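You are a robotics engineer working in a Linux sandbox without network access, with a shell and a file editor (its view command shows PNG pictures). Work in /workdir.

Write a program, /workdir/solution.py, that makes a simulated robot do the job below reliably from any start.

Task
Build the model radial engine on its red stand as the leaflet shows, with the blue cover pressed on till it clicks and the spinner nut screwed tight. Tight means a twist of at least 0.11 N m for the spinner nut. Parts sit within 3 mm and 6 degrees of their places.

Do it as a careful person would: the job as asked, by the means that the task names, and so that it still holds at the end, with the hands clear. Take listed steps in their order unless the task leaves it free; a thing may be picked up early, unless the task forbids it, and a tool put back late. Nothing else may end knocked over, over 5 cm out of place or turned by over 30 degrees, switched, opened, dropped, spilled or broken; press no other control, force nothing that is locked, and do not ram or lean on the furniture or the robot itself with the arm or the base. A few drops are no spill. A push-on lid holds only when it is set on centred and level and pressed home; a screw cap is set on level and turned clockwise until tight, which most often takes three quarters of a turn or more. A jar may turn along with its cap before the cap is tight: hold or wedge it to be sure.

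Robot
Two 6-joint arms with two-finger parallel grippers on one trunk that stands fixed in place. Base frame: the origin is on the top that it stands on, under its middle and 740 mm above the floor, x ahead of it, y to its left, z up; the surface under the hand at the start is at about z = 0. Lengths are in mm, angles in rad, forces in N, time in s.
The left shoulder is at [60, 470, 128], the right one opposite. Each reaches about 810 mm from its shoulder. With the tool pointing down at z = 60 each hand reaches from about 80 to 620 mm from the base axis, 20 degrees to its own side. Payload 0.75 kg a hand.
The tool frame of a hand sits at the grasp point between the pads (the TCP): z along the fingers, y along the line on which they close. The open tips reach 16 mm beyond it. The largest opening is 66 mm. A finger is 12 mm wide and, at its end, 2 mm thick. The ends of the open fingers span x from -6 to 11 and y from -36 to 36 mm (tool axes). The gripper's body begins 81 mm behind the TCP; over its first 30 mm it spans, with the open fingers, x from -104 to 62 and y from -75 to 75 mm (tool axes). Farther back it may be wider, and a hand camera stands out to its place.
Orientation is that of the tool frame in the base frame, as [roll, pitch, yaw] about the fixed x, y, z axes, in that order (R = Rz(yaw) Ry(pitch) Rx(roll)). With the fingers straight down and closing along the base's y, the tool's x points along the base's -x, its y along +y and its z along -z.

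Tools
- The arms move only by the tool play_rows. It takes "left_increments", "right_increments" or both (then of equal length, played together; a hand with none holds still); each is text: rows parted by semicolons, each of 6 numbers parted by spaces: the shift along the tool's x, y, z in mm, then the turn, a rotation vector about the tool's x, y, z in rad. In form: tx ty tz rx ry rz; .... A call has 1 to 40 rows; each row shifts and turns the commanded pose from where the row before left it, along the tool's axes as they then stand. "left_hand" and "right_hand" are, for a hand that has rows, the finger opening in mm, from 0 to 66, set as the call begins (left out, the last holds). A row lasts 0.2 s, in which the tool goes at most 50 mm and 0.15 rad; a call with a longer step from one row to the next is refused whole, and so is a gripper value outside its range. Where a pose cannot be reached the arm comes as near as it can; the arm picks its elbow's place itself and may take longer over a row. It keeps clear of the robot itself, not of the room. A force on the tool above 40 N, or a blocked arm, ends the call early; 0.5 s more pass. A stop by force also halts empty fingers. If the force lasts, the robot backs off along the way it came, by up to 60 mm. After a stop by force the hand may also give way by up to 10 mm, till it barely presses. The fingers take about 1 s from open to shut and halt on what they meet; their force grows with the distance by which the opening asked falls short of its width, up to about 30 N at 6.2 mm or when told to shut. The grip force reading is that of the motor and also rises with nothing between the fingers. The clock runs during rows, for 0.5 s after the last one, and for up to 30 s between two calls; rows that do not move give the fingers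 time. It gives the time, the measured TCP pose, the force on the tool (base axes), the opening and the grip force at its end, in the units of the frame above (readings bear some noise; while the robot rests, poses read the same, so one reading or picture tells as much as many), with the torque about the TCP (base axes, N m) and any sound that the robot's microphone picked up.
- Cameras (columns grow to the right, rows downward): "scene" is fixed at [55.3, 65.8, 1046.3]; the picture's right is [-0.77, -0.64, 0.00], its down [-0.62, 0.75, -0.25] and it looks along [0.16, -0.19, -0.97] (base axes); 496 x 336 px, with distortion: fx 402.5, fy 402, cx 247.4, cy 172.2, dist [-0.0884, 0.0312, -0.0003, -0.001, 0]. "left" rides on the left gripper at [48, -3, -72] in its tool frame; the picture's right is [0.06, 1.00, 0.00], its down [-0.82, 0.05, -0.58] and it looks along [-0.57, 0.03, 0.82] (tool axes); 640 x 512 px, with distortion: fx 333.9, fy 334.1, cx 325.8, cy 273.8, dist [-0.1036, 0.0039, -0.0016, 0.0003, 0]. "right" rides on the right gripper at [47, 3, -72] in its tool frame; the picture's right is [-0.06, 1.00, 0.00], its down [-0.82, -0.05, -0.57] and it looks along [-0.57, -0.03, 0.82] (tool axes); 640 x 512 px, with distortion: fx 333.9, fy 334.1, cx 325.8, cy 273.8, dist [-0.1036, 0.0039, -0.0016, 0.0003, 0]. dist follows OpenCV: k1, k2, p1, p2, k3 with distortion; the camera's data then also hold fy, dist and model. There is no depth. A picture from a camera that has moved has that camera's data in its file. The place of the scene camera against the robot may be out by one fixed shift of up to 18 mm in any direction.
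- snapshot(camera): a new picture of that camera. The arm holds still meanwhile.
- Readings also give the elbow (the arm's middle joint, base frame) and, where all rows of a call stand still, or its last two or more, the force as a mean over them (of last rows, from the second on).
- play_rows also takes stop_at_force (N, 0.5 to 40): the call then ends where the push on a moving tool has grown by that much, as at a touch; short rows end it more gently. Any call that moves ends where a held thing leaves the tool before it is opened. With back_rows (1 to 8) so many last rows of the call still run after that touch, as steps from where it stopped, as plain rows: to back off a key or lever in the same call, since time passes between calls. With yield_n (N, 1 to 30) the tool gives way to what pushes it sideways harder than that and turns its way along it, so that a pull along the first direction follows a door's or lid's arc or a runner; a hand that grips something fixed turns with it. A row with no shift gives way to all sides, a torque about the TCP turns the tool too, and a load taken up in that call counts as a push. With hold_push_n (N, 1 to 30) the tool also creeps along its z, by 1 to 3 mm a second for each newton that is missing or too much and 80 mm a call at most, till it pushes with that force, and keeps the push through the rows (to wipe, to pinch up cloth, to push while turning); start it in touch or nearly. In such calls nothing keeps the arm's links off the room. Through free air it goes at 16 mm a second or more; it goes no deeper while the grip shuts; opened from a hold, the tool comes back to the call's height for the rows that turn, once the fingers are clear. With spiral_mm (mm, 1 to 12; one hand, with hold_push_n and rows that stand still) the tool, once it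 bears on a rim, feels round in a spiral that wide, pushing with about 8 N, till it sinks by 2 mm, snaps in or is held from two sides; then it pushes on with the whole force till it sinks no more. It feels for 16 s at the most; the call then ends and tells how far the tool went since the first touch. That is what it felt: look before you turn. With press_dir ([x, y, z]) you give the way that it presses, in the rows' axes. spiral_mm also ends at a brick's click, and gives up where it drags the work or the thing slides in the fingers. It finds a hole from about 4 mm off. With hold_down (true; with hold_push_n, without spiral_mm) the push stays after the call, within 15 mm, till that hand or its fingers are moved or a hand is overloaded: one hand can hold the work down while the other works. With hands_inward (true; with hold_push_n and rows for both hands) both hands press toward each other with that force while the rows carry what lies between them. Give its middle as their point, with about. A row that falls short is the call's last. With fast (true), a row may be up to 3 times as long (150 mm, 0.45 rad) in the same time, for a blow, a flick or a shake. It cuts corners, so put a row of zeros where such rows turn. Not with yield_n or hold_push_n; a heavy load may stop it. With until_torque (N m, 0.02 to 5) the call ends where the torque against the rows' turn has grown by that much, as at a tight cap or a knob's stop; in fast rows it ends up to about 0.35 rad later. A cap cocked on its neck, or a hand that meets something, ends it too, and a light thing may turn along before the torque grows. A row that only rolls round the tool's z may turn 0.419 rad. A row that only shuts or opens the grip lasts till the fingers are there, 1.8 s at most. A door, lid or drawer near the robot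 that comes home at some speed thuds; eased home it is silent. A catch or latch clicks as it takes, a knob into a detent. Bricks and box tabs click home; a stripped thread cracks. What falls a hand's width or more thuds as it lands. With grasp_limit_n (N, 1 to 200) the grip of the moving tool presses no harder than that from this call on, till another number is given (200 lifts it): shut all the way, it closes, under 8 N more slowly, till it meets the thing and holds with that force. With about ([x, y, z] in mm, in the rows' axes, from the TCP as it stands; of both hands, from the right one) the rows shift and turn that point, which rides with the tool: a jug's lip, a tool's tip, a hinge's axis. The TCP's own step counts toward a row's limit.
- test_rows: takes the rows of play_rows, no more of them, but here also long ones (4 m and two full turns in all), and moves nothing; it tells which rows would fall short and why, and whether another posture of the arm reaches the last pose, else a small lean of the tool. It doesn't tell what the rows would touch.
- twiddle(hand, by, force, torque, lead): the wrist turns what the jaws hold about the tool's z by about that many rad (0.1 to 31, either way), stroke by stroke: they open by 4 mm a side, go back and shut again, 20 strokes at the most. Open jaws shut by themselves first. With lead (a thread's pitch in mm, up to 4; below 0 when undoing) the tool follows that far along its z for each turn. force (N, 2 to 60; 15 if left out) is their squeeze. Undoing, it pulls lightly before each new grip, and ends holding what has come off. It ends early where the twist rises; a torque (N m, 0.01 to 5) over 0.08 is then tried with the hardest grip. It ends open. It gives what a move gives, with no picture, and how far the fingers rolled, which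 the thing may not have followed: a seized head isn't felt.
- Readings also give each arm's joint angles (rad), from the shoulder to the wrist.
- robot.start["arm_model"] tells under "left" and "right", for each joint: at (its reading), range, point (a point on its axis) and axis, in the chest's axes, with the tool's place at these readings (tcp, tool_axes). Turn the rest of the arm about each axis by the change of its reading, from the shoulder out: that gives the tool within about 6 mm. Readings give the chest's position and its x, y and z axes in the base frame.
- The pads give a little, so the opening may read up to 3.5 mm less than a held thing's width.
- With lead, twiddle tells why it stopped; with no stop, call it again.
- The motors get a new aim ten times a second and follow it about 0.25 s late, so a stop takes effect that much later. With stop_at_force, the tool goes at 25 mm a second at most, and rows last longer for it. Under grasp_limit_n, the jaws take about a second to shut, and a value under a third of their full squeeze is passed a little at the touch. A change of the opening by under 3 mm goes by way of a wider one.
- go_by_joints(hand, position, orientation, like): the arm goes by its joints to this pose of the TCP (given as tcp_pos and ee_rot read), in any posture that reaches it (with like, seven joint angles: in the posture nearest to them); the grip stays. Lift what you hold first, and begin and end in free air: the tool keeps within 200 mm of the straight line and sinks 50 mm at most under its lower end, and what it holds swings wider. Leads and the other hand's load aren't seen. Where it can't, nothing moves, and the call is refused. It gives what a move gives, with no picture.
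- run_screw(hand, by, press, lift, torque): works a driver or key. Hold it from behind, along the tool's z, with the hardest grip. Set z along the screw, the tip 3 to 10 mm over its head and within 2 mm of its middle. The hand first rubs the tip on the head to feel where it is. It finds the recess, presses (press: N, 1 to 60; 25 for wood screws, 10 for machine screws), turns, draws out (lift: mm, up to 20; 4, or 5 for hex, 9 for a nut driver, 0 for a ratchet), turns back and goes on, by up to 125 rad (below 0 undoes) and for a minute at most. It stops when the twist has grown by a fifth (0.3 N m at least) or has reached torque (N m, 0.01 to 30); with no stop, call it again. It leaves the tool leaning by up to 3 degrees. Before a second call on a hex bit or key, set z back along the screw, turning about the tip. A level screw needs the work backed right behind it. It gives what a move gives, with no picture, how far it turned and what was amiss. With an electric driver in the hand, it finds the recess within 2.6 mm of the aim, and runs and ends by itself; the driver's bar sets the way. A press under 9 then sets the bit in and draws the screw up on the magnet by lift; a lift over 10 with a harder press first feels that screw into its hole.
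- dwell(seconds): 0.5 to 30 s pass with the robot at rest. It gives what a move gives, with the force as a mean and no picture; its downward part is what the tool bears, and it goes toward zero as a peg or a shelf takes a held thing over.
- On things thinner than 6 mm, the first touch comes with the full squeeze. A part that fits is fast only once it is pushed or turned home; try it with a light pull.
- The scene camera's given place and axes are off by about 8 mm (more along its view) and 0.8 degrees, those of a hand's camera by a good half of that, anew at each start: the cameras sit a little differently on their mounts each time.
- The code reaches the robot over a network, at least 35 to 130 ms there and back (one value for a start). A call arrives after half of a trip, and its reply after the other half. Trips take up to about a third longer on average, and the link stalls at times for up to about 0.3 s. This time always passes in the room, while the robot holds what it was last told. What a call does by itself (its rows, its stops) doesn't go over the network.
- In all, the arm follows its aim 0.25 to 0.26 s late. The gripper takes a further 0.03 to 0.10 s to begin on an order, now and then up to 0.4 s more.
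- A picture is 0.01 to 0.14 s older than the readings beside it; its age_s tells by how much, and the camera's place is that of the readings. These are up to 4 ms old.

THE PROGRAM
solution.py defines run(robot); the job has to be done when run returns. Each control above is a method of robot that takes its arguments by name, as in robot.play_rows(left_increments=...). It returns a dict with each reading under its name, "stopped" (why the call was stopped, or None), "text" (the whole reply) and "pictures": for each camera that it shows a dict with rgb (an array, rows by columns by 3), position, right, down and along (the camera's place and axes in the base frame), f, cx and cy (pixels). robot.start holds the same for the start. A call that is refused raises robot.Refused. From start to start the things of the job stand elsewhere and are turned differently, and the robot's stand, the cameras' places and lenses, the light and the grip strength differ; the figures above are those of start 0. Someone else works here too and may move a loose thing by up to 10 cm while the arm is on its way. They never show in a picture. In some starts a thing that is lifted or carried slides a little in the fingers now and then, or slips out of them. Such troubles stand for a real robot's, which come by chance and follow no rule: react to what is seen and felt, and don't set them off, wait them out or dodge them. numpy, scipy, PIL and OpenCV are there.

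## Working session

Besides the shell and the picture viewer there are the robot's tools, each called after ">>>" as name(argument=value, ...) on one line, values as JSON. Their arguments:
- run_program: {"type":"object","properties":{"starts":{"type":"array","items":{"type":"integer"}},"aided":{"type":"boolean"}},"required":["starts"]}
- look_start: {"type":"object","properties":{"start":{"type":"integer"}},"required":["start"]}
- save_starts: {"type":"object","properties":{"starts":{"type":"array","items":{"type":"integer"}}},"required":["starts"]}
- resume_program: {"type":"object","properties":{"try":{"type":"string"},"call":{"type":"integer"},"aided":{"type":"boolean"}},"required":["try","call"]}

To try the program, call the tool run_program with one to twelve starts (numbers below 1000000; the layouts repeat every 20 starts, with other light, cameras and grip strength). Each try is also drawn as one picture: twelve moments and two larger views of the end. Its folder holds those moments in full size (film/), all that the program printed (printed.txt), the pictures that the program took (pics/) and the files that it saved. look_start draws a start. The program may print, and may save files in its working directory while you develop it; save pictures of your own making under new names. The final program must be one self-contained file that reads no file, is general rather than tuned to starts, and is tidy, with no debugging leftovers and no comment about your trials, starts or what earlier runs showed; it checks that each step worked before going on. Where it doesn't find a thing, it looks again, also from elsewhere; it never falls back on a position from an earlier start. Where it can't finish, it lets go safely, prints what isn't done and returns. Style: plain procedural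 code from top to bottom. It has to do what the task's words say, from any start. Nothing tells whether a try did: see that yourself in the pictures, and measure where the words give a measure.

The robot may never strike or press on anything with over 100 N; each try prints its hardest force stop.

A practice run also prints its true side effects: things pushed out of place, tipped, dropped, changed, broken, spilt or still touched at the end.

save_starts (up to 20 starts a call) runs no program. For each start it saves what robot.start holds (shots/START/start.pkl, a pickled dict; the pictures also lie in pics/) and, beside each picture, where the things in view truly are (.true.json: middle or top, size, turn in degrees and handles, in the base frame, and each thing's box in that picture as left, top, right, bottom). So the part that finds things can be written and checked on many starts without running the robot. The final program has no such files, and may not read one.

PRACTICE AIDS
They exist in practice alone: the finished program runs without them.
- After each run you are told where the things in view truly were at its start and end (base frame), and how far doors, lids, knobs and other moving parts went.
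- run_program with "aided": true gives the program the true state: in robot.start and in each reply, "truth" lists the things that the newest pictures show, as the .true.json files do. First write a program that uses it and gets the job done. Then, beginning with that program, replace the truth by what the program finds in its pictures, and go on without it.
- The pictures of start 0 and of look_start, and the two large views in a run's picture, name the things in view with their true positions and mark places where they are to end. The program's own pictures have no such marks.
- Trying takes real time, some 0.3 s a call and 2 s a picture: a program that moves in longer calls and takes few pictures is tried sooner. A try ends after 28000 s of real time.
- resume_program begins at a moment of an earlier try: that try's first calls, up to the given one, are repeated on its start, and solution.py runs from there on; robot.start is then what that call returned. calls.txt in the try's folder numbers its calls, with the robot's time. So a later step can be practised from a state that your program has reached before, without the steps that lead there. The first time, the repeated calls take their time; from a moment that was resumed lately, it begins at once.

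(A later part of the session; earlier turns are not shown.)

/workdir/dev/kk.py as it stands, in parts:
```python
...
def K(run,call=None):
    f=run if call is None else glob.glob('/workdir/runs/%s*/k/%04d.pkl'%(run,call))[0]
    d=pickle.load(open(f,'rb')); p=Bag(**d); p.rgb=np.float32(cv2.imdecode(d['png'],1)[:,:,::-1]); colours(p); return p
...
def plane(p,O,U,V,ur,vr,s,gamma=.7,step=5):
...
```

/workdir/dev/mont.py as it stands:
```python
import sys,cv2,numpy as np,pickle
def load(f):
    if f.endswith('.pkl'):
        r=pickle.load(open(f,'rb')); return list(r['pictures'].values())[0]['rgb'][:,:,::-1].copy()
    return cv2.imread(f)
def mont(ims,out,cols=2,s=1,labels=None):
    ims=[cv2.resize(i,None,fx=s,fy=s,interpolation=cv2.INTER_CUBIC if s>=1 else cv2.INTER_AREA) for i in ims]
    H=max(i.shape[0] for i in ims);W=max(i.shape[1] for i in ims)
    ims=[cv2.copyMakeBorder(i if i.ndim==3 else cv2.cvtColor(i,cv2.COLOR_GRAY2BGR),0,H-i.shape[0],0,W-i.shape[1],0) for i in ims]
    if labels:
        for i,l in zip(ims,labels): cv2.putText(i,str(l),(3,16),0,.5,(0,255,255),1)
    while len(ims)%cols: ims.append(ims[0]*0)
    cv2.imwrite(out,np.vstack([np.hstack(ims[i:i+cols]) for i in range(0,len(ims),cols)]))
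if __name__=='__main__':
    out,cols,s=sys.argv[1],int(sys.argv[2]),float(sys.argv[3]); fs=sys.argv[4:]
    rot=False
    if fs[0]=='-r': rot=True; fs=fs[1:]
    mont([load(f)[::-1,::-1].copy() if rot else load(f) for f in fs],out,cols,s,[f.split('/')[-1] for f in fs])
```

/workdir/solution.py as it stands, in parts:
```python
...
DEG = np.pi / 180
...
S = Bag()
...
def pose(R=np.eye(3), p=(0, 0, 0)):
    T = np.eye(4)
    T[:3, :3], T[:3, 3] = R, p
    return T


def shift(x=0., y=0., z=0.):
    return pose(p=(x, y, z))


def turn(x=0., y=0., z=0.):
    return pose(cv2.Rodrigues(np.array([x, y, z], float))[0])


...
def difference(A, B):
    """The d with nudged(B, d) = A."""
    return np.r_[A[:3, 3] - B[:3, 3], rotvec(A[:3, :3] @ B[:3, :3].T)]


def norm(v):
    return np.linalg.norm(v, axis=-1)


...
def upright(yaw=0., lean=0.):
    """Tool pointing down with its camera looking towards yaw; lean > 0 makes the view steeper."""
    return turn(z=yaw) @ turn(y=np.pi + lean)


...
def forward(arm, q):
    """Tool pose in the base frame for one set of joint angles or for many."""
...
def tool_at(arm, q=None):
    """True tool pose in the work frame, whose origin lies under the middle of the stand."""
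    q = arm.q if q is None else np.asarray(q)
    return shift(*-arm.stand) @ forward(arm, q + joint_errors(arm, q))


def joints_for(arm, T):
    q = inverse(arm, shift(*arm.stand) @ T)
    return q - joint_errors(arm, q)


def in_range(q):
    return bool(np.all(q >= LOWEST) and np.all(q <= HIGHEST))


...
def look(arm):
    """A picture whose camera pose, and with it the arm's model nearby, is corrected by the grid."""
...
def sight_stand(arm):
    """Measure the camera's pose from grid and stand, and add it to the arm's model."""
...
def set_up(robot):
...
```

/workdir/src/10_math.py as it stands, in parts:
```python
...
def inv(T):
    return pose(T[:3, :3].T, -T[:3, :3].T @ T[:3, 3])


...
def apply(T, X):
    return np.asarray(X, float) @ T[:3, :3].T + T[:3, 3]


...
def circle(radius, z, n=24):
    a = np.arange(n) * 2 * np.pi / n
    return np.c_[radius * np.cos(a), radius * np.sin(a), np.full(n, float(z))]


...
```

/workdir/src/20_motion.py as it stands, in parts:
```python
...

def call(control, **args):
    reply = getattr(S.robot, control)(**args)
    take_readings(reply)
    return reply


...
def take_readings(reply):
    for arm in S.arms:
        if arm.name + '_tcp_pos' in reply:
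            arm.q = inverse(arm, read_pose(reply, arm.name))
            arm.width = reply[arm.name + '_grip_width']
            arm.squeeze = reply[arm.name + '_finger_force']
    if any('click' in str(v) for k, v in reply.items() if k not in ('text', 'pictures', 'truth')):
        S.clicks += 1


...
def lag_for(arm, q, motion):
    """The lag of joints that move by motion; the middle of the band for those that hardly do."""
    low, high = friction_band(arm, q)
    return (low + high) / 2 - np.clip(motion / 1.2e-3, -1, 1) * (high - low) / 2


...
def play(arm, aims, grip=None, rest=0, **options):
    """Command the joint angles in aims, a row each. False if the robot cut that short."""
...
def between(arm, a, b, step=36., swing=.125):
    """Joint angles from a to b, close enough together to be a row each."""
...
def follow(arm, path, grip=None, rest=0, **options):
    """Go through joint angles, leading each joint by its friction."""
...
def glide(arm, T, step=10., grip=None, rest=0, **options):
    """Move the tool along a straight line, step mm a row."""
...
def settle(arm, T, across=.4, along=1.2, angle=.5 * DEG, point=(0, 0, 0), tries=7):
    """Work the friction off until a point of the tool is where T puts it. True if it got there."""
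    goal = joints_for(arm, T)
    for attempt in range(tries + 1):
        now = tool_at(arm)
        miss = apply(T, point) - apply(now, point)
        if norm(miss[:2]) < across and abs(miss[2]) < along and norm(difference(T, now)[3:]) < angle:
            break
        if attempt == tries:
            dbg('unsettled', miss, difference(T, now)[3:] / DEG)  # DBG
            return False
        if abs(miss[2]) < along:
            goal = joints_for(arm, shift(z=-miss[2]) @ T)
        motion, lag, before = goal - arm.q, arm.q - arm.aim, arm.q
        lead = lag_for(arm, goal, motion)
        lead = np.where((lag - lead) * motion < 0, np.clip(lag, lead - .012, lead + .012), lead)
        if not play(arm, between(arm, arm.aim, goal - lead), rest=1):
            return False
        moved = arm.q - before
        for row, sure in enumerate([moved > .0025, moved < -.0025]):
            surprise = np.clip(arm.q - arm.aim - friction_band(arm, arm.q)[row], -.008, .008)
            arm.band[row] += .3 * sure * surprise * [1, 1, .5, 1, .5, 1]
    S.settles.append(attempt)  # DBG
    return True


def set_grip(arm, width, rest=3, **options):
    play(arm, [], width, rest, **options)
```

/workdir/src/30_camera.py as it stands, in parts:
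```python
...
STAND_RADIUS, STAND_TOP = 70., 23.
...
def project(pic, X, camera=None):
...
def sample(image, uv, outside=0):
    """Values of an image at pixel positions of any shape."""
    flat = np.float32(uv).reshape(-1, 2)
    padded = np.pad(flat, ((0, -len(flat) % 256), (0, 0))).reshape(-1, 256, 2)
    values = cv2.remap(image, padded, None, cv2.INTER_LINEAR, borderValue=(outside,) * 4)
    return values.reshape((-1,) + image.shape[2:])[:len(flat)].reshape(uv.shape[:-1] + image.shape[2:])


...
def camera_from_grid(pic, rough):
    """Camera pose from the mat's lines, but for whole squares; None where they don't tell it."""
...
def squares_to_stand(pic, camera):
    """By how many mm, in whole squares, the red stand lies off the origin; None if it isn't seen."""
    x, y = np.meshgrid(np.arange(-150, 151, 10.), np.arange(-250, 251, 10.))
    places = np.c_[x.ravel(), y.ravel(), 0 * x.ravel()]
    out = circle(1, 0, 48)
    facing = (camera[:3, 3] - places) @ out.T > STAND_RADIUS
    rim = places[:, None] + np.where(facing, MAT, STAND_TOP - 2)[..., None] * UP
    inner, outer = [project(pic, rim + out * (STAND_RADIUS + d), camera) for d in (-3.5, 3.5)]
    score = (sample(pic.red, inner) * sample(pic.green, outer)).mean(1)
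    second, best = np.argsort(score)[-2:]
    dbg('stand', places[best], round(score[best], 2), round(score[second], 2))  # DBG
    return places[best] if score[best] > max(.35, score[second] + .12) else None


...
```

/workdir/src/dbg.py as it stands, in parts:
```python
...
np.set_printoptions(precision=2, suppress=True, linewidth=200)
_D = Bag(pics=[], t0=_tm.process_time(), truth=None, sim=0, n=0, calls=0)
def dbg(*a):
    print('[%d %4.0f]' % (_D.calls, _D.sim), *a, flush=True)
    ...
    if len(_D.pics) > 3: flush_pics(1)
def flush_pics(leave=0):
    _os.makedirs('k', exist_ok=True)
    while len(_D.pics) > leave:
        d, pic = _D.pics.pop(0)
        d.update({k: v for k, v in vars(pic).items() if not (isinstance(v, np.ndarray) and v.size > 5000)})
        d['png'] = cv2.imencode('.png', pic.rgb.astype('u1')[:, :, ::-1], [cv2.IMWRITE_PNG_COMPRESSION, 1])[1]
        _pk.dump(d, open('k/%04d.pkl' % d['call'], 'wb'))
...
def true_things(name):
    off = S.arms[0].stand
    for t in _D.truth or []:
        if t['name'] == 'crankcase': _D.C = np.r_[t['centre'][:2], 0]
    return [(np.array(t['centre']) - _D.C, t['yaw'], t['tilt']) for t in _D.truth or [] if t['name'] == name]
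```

View /workdir/v/a.png

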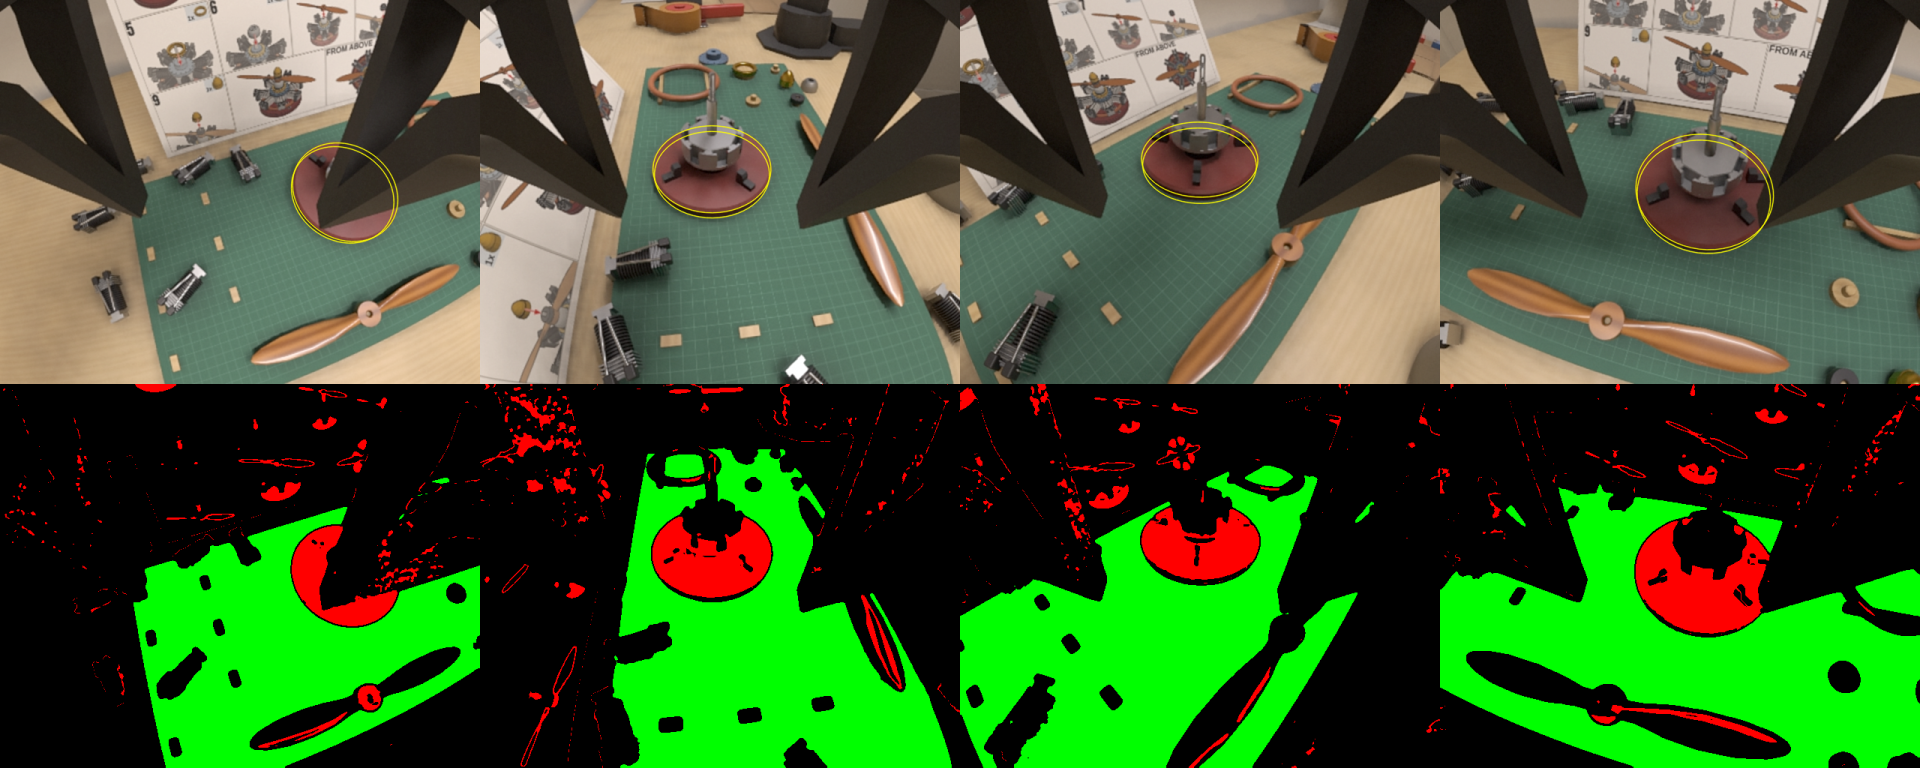

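```bash
cd /workdir; python3 - <<'EOF'
import re
s=open('src/30_camera.py').read()
s=s.replace("""    inner, outer = [project(pic, rim + out * (STAND_RADIUS + d), camera) for d in (-3.5, 3.5)]
    score = (sample(pic.red, inner) * sample(pic.green, outer)).mean(1)
""","""    inner, outer = [sample(pic.green, project(pic, rim + out * (STAND_RADIUS + d), camera)) for d in (-3, 3.5)]
    top = sample(pic.red, project(pic, places[:, None] + circle(STAND_RADIUS - 8, STAND_TOP, 48), camera))
    score = (top * (1 - inner) * outer).mean(1)
""")
open('src/30_camera.py','w').write(s)
EOF
cat > /tmp/g.py <<'EOF'
from kk import *
for c in (4,6,8,10,12,14,56,58,60,62,64,66):
    p=K('006',c); f=camera_from_grid(p,True); squares_to_stand(p,f.camera)
EOF
./py /tmp/g.py; python3 - <<'EOF'
import re
for b in open('/workdir/truth_all.txt').read().split('== start ')[1:]:
    L=b.split('\n'); it=[]
    for l in L[1:]:
        m=re.match(r'\s+(.{14}) \[(.*?)\] yaw (\S+) tilt (\S+)',l)
        if m: it.append((m[1].strip(),eval(m[2]),int(m[3]),int(m[4])))
    C=[i for i in it if i[0]=='crankcase'][0][1]
    print(L[0].split()[0],'C',C[:2],' '.join('%s(%d,%d,%d|%d%s)'%({'bl':'cov','fi':'c','ge':'hou','wo':'PROP'}[n[:2]],c[0]-C[0],c[1]-C[1],c[2],y,' T%d'%t if t else '') for n,c,y,t in it if n[:2] in('bl','fi','ge','wo')))
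EOF
```

```text
stand [0. 0. 0.] 0.6 0.19
stand [0. 0. 0.] 0.58 0.3
stand [0. 0. 0.] 0.83 0.19
stand [0. 0. 0.] 0.58 0.19
stand [0. 0. 0.] 0.54 0.19
stand [0. 0. 0.] 0.79 0.26
stand [0. 0. 0.] 0.68 0.25
stand [0. 0. 0.] 0.58 0.31
stand [0. 0. 0.] 0.68 0.21
stand [0. 0. 0.] 0.57 0.23
stand [0. 0. 0.] 0.56 0.24
stand [0. 0. 0.] 0.91 0.25
0 C (373, -50) cov(-80,-136,28|-90) c(-207,-74,12|-90 T90) c(-200,72,14|-78) c(-74,100,25|-177) c(-27,200,25|77) c(11,122,25|124) c(51,213,25|-12) c(83,150,25|46) hou(-179,-294,15|57 T24) PROP(-188,270,12|-87 T32)
1 C (373, 50) cov(-80,-136,28|-90) c(-219,208,14|-74) c(-201,143,18|-162 T10) c(-133,318,14|-131) c(-1,127,25|165) c(-1,195,26|99 T2) c(89,153,25|-70) c(99,302,14|-40) hou(-203,-5,9|40) PROP(-214,-177,6|-87)
2 C (373, 50) cov(-181,-310,16|-96 T10) c(-220,98,14|-90) c(-217,6,14|105) c(-188,247,21|-148 T20) c(-118,326,14|-26) c(-12,146,25|-97) c(23,267,25|-88) c(125,301,14|-63) hou(-206,-95,9|172) PROP(-142,48,24|-90)
3 C (373, 0) cov(-80,-136,28|-90) c(-196,-31,14|-100) c(-114,310,14|-123) c(-65,168,27|-35 T5) c(5,246,26|-134 T2) c(62,140,25|-15) c(85,333,14|-86) c(136,267,14|12) hou(-212,-203,9|51) PROP(-185,165,13|-91 T39)
4 C (323, -50) cov(-80,-136,28|-90) c(-152,-57,25|158) c(-31,163,25|165) c(-3,230,25|-84) c(-2,324,14|-160) c(62,326,14|87) c(92,231,25|-115) c(153,261,14|-93) hou(-224,-62,9|99) PROP(-188,124,12|-90 T32)
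5 C (323, 0) cov(-215,-155,10|98) c(-204,154,14|116) c(-197,264,14|-105) c(-102,313,12|177 T90) c(-43,182,25|77) c(35,189,25|45) c(36,328,14|97) c(139,261,14|161) hou(-207,-300,9|66) PROP(-142,48,24|-90)
6 C (373, 50) cov(-64,-314,10|53) c(-212,180,14|-11) c(-201,92,14|-102) c(-156,303,18|119 T10) c(-56,158,25|73) c(-25,317,14|28) c(54,134,25|167) c(94,325,14|162) hou(-198,-98,9|135) PROP(-142,48,24|-90)
7 C (373, 50) cov(-13,-319,10|-130) c(-214,119,14|16) c(-184,296,14|40) c(-59,158,26|-37 T2) c(-4,291,21|110 T20) c(8,100,25|-4) c(84,139,25|-90) c(145,271,14|-178) hou(-214,31,9|51) PROP(-142,48,24|-90)
8 C (323, 50) cov(-80,-136,28|-90) c(-220,71,14|-78) c(-201,225,14|-107) c(-133,236,25|120) c(-121,317,14|-26) c(-83,158,26|-73 T2) c(-22,122,25|-140) c(6,241,25|167) hou(-179,-319,9|-133) PROP(-142,48,24|-90)
9 C (373, 50) cov(-231,-218,10|-167) c(-221,189,14|-88) c(-192,308,14|-109) c(-154,198,25|-80) c(-131,314,14|-106) c(-111,66,25|84) c(8,320,14|-60) c(55,114,25|88) hou(-114,-308,9|-158) PROP(-237,15,6|-71)
10 C (373, 50) cov(-244,-185,10|77) c(-229,157,14|-77) c(-199,236,14|-89) c(-149,331,14|-58) c(-82,144,25|-166) c(-28,320,14|55) c(49,304,18|57 T10) c(100,222,25|-81) hou(29,-302,9|52) PROP(-142,48,24|-90)
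11 C (373, 50) cov(-125,-46,21|171) c(-177,311,14|-153) c(-125,61,25|115) c(-104,141,25|53) c(-95,313,14|25) c(51,304,18|124 T10) c(90,128,25|100) c(143,255,14|-152) hou(-118,-300,9|-87) PROP(-233,26,6|-76)
12 C (373, 0) cov(-219,-273,10|-69) c(-220,70,12|61 T90) c(-170,277,25|-70 T1) c(-169,139,25|30 T1) c(-94,208,25|162) c(-22,152,25|130) c(59,124,25|97) c(64,237,25|-90) hou(-33,-297,9|130) PROP(54,319,6|-5)
13 C (373, -50) cov(-2,146,23|-76 T3) c(-216,101,14|-49) c(-204,176,14|-10) c(-136,295,20|129 T16) c(-133,101,25|123) c(-47,216,25|-174) c(-14,328,14|34) c(113,300,14|-178) hou(-142,-59,20|113) PROP(-208,-133,6|97)
14 C (323, -50) cov(-36,-324,10|-119) c(-205,200,14|113) c(-51,229,25|120) c(-33,319,14|11) c(73,325,14|97) c(75,115,25|-172) c(90,179,25|112) c(128,266,14|92) hou(-201,-194,9|54) PROP(-142,48,24|-90)
15 C (373, 50) cov(-80,-136,28|-90) c(-202,29,14|-64) c(-202,115,14|-109) c(-180,297,20|112 T16) c(-136,296,18|61 T90) c(-44,105,25|156) c(-15,319,14|-161) c(114,303,14|-156) hou(-187,-297,9|-4) PROP(-142,48,24|-90)
16 C (373, -50) cov(-80,-136,28|-90) c(-218,177,12|33 T90) c(-214,57,14|107) c(-133,309,14|27) c(-131,244,25|-2) c(13,314,14|-34) c(32,176,27|-145 T4) c(99,308,14|-20) hou(-218,-156,9|68) PROP(-142,48,24|-90)
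17 C (373, -50) cov(-51,-310,16|96 T10) c(-216,261,14|-33) c(-74,153,25|-90) c(-31,256,25|-4) c(-16,333,14|-107) c(-8,141,25|59) c(43,249,25|141) c(99,322,14|-25) hou(-240,-248,9|15) PROP(-142,48,24|-90)
18 C (323, 0) cov(-164,-274,23|-52 T12) c(-212,-19,14|-99) c(-142,315,12|-31 T90) c(-131,132,25|-82) c(-42,239,25|-55) c(47,303,18|122 T10) c(83,127,25|-148) c(150,274,14|-115) hou(-232,-103,9|-60) PROP(-225,169,6|-88)
19 C (373, 50) cov(-207,-24,16|20 T11) c(-229,150,14|161) c(-113,134,25|-47) c(-104,322,14|-33) c(-100,225,25|-149) c(-6,130,25|133) c(89,204,25|88) c(101,308,14|-57) hou(-230,-194,9|-71) PROP(-71,-294,6|-1)
```

```bash
cd /workdir; cat > /tmp/g.py <<'EOF'
from kk import *
ims=[]
for c in (102,110,104):
    a=K('006',c); T=a.camera@inv(a.mount); print(a.mount[:3,3])
    for s in (1,-1):
        ims.append(plane(a,apply(T,(0,s*a.width/2,0)),T[:3,0],-T[:3,2],(-40,40),(-25,60),7,gamma=.4,step=5))
mont(ims,'../v/a.png',3,1)
EOF
./py /tmp/g.py
```

```text
[ 48.47  -3.93 -68.69]
[ 48.47  -3.93 -68.69]
[ 45.52   1.19 -67.62]
```

View /workdir/v/a.png

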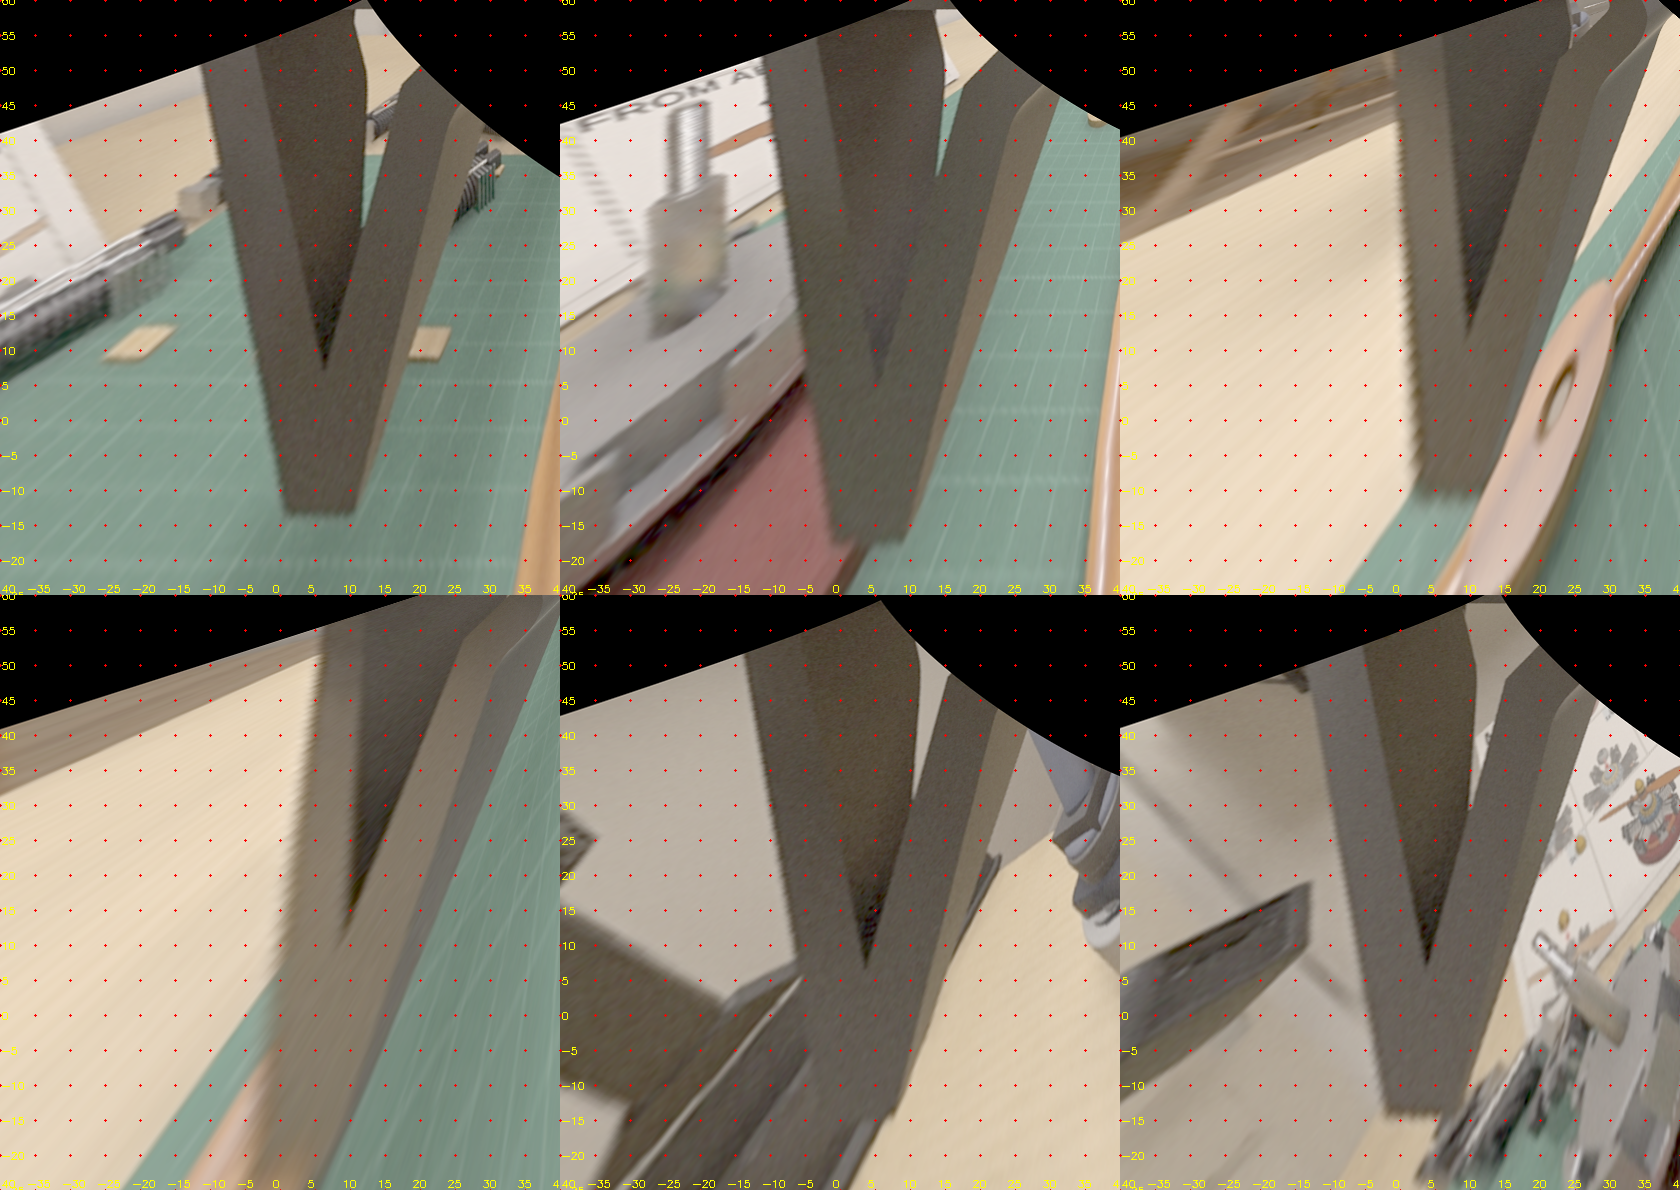

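```bash
cd /workdir; python3 - <<'EOF'
s=open('src/dbg.py').read()
s=s.replace("    odd = {","""    for arm in S.arms:
        if arm.name + '_force' in r: _D.log.append((_D.calls, _D.sim, arm.name, control, getattr(S, 'tag', ''), arm.q.copy(), np.array(r[arm.name + '_force'] + r[arm.name + '_ft_torque']), arm.width, arm.squeeze))
    _D.last = r
    odd = {""").replace("calls=0)","calls=0, log=[], aims=[])")
s=s.replace("def call(control, **args):\n","def call(control, **args):\n    _D.aims.append([getattr(a, 'aim', np.zeros(6)).copy() for a in S.arms])\n")
s=s.replace("def flush_pics(leave=0):\n","def flush_pics(leave=0):\n    if not leave: _pk.dump((_D.log, _D.aims + [[a.aim for a in S.arms]]), open('log.pkl', 'wb'))\n")
open('src/dbg.py','w').write(s)
s=open('src/20_motion.py').read()
a=s.index("        moved = arm.q - before"); b=s.index("    S.settles.append")
s=s[:a]+s[b:]
s=s.replace("goal - lead), rest=1)","goal - lead), rest=3)")
open('src/20_motion.py','w').write(s)
EOF
cat > dev/xc.py <<'EOF'

def view(arm, target, dist, yaw, down):
    R = upright(yaw, down - 55.2 * DEG)
    along = (R @ arm.mount)[:3, 2]
    return pose(R[:3, :3], np.array(target, float) - along * dist - (R @ arm.mount)[:3, 3])
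def goto(arm, T, grip=None, up=0, step=36):
    q = joints_for(arm, T)
    if not in_range(q): dbg('not in range', q); return False
    m = (arm.q + q) / 2 - [0, up, 0, 0, 0, 0]
    follow(arm, between(arm, arm.q, m, step) + between(arm, m, q, step), grip, rest=2); return True
def over(arm, T, grip=None, z=185):
    now = tool_at(arm)
    if now[2, 3] < z - 5: glide(arm, shift(z=z - now[2, 3]) @ now, 20)
    goto(arm, shift(z=max(0, z - T[2, 3])) @ T, grip, up=.03, step=28)
    if T[2, 3] < z - 3: glide(arm, T, 15, rest=2)
def calibrate(arm):
    s = arm.side
    goto(arm, shift(-70, 110 * s, 250) @ upright(-.4 * s, .2)); sight_stand(arm)
    for t, d, yaw, down in [((0, 20*s, 20), 290, -100, 50), ((0, 30*s, 20), 260, -140, 70), ((-20, 30*s, 20), 280, -50, 45), ((0, 30*s, 20), 260, 10, 55), ((0, 40*s, 20), 270, 60, 75)]:
        if goto(arm, view(arm, t, d, yaw * DEG * s, down * DEG)): sight_stand(arm)
def park(arm):
    now = tool_at(arm)
    if now[2, 3] < 180: glide(arm, shift(z=185 - now[2, 3]) @ now, 20)
    goto(arm, tool_at(arm, arm.home), up=.05)
def state(arm, name=None, T=None):
    r = _D.last
    dbg(getattr(S, 'tag', ''), 'tool', tool_at(arm)[:3, 3], '' if T is None else difference(tool_at(arm), T) * [1, 1, 1, 57, 57, 57], 'w', arm.width, 'sq', arm.squeeze, 'F', r.get(arm.name + '_force'), 'lag', (arm.q - arm.aim) * 1e3)
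def truth(name, near=None):
    t = true_things(name)
    if near is not None and t: t = [min(t, key=lambda a: norm(a[0] - near))]
    dbg('   TRUE', name, t)
    return t[0] if t else None
KP = np.array([43, 265, 227, 10.4, 37, 10.4]) * 1e3
def jacobian(arm, q):
    T = forward(arm, q)
    return np.array([difference(forward(arm, q + 1e-5 * e), T) for e in np.eye(6)]).T * 1e5
def push(arm, T, force, point=(0, 0, 0), rest=2, n=3):
    q = joints_for(arm, T)
    F = np.array(force, float)
    aim = q - lag_for(arm, q, 0) + jacobian(arm, q).T @ np.r_[F, np.cross(T[:3, :3] @ point, F)] / KP
    return play(arm, list(np.linspace(arm.aim, aim, n + 1)[1:]), rest=rest)
EOF
cat > dev/x2.py <<'EOF'

def pick(arm, G, width, name):
    S.tag = 'pick ' + name
    over(arm, shift(z=32) @ G, width); look(arm); settle(arm, shift(z=32) @ G, .8, 3, 1 * DEG, tries=2)
    glide(arm, G, 5, rest=2); state(arm, T=G)
    set_grip(arm, 0, 5); state(arm, T=G); look(arm); truth(name, G[:3, 3])
    H = tool_at(arm)
    glide(arm, shift(z=30) @ G, 6, rest=2); look(arm); truth(name, G[:3, 3]); state(arm)
    return H
def put(arm, G, above, name, width, force=3, point=(0, 0, 0), drop=True):
    S.tag = 'put ' + name
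    A = shift(z=above) @ G
    over(arm, shift(z=10) @ A); look(arm); glide(arm, A, 4, rest=2); settle(arm, A, .4, 1.5, point=point, tries=4); look(arm); state(arm, T=A); truth(name, A[:3, 3])
    for z in ([above - 8, above - 16] if above > 24 else []) + [above * .4, 0]:
        glide(arm, shift(z=z) @ G, 3, rest=1); state(arm, T=shift(z=z) @ G)
    push(arm, G, (0, 0, -force), point); state(arm, T=G); look(arm); truth(name, G[:3, 3])
    if drop: release(arm, width, name)
def release(arm, width, name):
    G = tool_at(arm)
    push(arm, G, (0, 0, 0)); set_grip(arm, width, 4)
    glide(arm, G @ shift(z=-40), 8, rest=1); look(arm); truth(name, G[:3, 3])
def run(robot):
    set_up(robot)
    L, R = S.arms
    try:
        calibrate(R)
        S.tag = 'dyn'
        T = shift(-130, -60, 130) @ upright(0); goto(R, T); a0 = R.aim.copy(); rng = np.random.default_rng(0)
        for i in range(24):
            play(R, [a0 + rng.uniform(-1, 1, 6) * [.007, .025, .01, .008, .008, .01]]); call('dwell', seconds=.5); call('dwell', seconds=1)
        G0 = shift(0, -56.5, 0) @ turn(x=20 * DEG) @ upright(0) @ shift(-2, 0, -10)
        H = pick(R, shift(28, -196, 23) @ G0, 26, 'exhaust ring')
        put(R, turn(z=-13 * DEG) @ shift(0, 0, 33) @ G0, 45, 'exhaust ring', 18, 1)
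        park(R)
        calibrate(L)
        for near, k, yaw in (((-131, 244, 25), 2, np.pi), ((32, 176, 27), 1, 0)):
            look(L); c, a, _ = truth('finned cylinder', np.array(near))
            over(L, shift(*c) @ shift(z=70) @ upright(a * DEG + yaw if k == 2 else a * DEG)); look(L); c, a, _ = truth('finned cylinder', c)
            G0 = shift(17, 0, -6) @ upright(yaw) @ shift(-3, 0, -14)
            P = shift(c[0], c[1], c[2] - 2) @ turn(z=a * DEG)
            H = pick(L, P @ G0, 44, 'finned cylinder')
            put(L, turn(z=k * 2 * np.pi / 7) @ shift(53.5, 0, 58) @ G0, 23, 'finned cylinder', 32, 3, apply(inv(G0), (-26, 0, -9)))
        park(L)
        G0 = shift(0, 0, 10.5) @ upright(.6) @ shift(-2, 0, -16)
        pick(R, shift(-80, -136, 18) @ G0, 50, 'blue cover')
        G = shift(0, 0, 67) @ G0
        put(R, G, 72, 'blue cover', 40, 4, drop=False)
        for f in (8, 12, 16, 20, 25):
            push(R, G, (0, 0, -f)); state(R, T=G)
            if S.clicks: break
        look(R); truth('blue cover'); release(R, 40, 'blue cover')
        G0 = shift(0, 0, 1) @ upright(.6) @ shift(-2, 0, -16)
        pick(R, shift(-84, -232, 18) @ G0, 60, 'ignition ring')
        put(R, shift(0, 0, 76) @ G0, 63, 'ignition ring', 54, 2)
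        c = truth('gear housing') or (np.array([-218, -156, 9.]),)
        pick(R, shift(c[0][0], c[0][1], 0) @ G0, 50, 'gear housing')
        put(R, shift(0, 0, 87) @ G0, 52, 'gear housing', 42, 2)
        G1 = shift(0, 0, 2) @ upright(np.pi / 2) @ shift(-2, 0, -16)
        pick(R, shift(-142, 48, 18) @ G1, 46, 'wooden propeller')
        put(R, shift(0, 0, 105) @ G1, 34, 'wooden propeller', 36, 2)
        G1 = shift(0, 0, 1) @ upright(np.pi / 2) @ shift(-2, 0, -16)
        pick(R, shift(-150, -128, 18) @ G1, 42, 'hub spacer')
        put(R, shift(0, 0, 117) @ G1, 22, 'hub spacer', 33, 2)
        G1 = shift(0, 0, 1.5) @ upright(0) @ shift(0, 0, -16)
        pick(R, shift(-150, -184, 18) @ G1, 44, 'spinner nut')
        put(R, shift(0, 0, 129) @ G1, 10, 'spinner nut', 33, 2, drop=False)
        for i in range(3):
            r = call('twiddle', hand='right', by=6.3, force=15, torque=.15, lead=1); dbg(r['text'][:900]); state(R); look(R); truth('spinner nut'); truth('wooden propeller')
    finally:
        flush_pics()
EOF
cat > build.sh <<'EOF'
#!/bin/bash
# build.sh main.py ... -> debug build with those files; build.sh final -> clean build
cd /workdir/src
if [ "$1" = final ]; then cat [0-9]*.py | grep -v '# DBG' > ../solution.py
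else cat [0-9]*.py dbg.py "$@" > ../solution.py; fi
python3 -m py_compile ../solution.py && wc -l ../solution.py
EOF
./build.sh ../dev/xc.py ../dev/x2.py
```

```text
661 ../solution.py
```

>>> run_program(starts=[16], aided=true)

```text
start 16: the program ran to its end; ended at 565 s after 378 calls; force stops 0; side effects: none; picture: runs/007_start16/film.png
truly, at the start (base frame, mm): exhaust ring middle [401.0, -246.0, 23.0], turned -90.0 degrees; finned cylinder middle [386.0, 264.0, 14.0], turned -34.0 degrees; finned cylinder middle [405.0, 126.0, 27.0], turned -145.0 degrees; finned cylinder middle [242.0, 194.0, 25.0], turned -2.0 degrees; finned cylinder middle [155.0, 127.0, 12.0], turned 33.0 degrees; finned cylinder middle [240.0, 259.0, 14.0], turned 27.0 degrees; finned cylinder middle [472.0, 258.0, 14.0], turned -20.0 degrees; finned cylinder middle [159.0, 7.0, 14.0], turned 107.0 degrees; ignition ring middle [289.0, -282.0, 23.0], turned -90.0 degrees; gear housing middle [155.0, -206.0, 9.0], turned 68.0 degrees; wooden propeller middle [231.0, -2.0, 24.0], turned -90.0 degrees; hub spacer middle [223.0, -178.0, 22.0], turned -90.0 degrees; blue cover middle [293.0, -186.0, 28.0], turned -90.0 degrees; spinner nut middle [223.0, -234.0, 30.0], turned -90.0 degrees; crankcase middle [373.0, -50.0, 73.0], turned -90.0 degrees; engine project board middle [335.0, -50.0, 13.0], turned -90.0 degrees
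truly, at the end (base frame, mm): exhaust ring middle [373.0, -51.0, 38.0], turned -101.0 degrees; finned cylinder middle [386.0, 264.0, 14.0], turned -34.0 degrees; finned cylinder middle [425.0, 32.0, 38.0], turned 64.0 degrees; finned cylinder middle [361.0, 1.0, 59.0], turned 103.0 degrees; finned cylinder middle [155.0, 127.0, 12.0], turned 33.0 degrees; finned cylinder middle [240.0, 259.0, 14.0], turned 27.0 degrees; finned cylinder middle [472.0, 258.0, 14.0], turned -20.0 degrees; finned cylinder middle [159.0, 7.0, 14.0], turned 107.0 degrees; ignition ring middle [373.0, -51.0, 78.0], turned -90.0 degrees; gear housing middle [373.0, -51.0, 96.0], turned 79.0 degrees; wooden propeller middle [373.0, -51.0, 113.0], turned -90.0 degrees; hub spacer middle [373.0, -51.0, 123.0], turned -83.0 degrees; blue cover middle [373.0, -51.0, 77.0], turned -90.0 degrees; crankcase middle [373.0, -51.0, 73.0], turned -90.0 degrees; engine project board middle [335.0, -50.0, 13.0], turned -90.0 degrees; engine leaflet middle [596.0, -29.0, 133.0], turned -92.0 degrees
562.7
left_tcp_pos: [226.9, 342.4, 256.8]
left_ee_rot: [3.14, 0.009, 2.489]
left_force: [0.3, -0.6, -0.2]
left_mean force: [-0.05, -0.03, -0.11]
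left_ft_torque: [0.01, 0.0, -0.02]
left_grip_width: 32.1
left_finger_force: 0.1
left_joint angles: [0.654, -0.492, 0.0, 1.943, -0.002, 1.684, 0.002]
left_elbow: [-11.1, 524.1, 421.0]
right_tcp_pos: [354.8, -41.6, 156.8]
right_ee_rot: [-3.079, -0.056, 1.63]
right_force: [-1.8, -2.0, -1.0]
right_mean force: [-1.88, -1.78, -1.34]
right_ft_torque: [0.13, -0.1, -0.05]
right_grip_width: 0.0
right_finger_force: 18.6
right_joint angles: [0.935, 0.606, 0.0, 0.915, 0.086, 1.618, 2.449]
right_elbow: [189.9, -293.0, 340.9]
chest position: [-0.1, 0.1, 128.0]
chest axes: [[1.0, 0.0, 0.0], [0.0, 1.0, 0.0], [0.0, 0.0, 1.0]]
fingers rolled: 0.0
strokes: 0
stopped: the jaws are shut, and hold nothing
[375  563] put spinner nut tool [-16.05  12.54 156.31]  w 0.0 sq 18.6 F [-1.8, -2.0, -1.0] lag [  39.68   17.31  -26.16    2.09   23.11 1495.66]
[376  563]    grid [0.39 0.06 0.56] [ 0.14  0.12 -0.05] 0.97
[376  563]    TRUE spinner nut [(array([  0.,   0., 145.]), -108.0, 0)]
[376  563]    TRUE wooden propeller [(array([  0.,   0., 113.]), -90.0, 0)]
[377  565]    reply twiddle the jaws are shut, and hold nothing {'fingers rolled': 0.0, 'strokes': 0}
[377  565] time_s: 564.9
left_tcp_pos: [226.9, 342.4, 256.8]
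left_ee_rot: [3.14, 0.009, 2.489]
left_force: [0.7, 0.0, 0.3]
left_mean force: [-0.22, -0.07, 0.01]
left_ft_torque: [0.0, 0.0, -0.01]
left_grip_width: 32.1
left_finger_force: 0.0
left_joint angles: [0.654, -0.492, 0.0, 1.943, -0.002, 1.684, 0.002]
left_elbow: [-11.1, 524.1, 421.0]
right_tcp_pos: [354.9, -41.6, 156.9]
right_ee_rot: [-3.079, -0.056, 1.63]
right_force: [-1.9, -1.5, -0.8]
right_mean force: [-1.55, -1.68, -0.97]
right_ft_torque: [0.11, -0.03, -0.02]
right_grip_width: 0.0
right_finger_force: 18.6
right_joint angles: [0.935, 0.606, 0.0, 0.915, 0.086, 1.618, 2.449]
right_elbow: [189.9, -293.0, 340.9]
chest position: [-0.1, 0.1, 128.0]
chest axes: [[1.0, 0.0, 0.0], [0.0, 1.0, 0.0], [0.0, 0.0, 1.0]]
fingers rolled: 0.0
strokes: 0
stopped: the jaws are shut, and hold nothing
[377  565] put spinner nut tool [-15.85  12.51 156.42]  w 0.0 sq 18.6 F [-1.9, -1.5, -0.8] lag [  39.52   17.63  -27.04    2.1    23.69 1495.55]
[378  565]    grid [0.21 0.07 0.5 ] [ 0.13  0.08 -0.05] 0.96
[378  565]    TRUE spinner nut [(array([  0.,   0., 145.]), -108.0, 0)]
[378  565]    TRUE wooden propeller [(array([  0.,   0., 113.]), -90.0, 0)]
```

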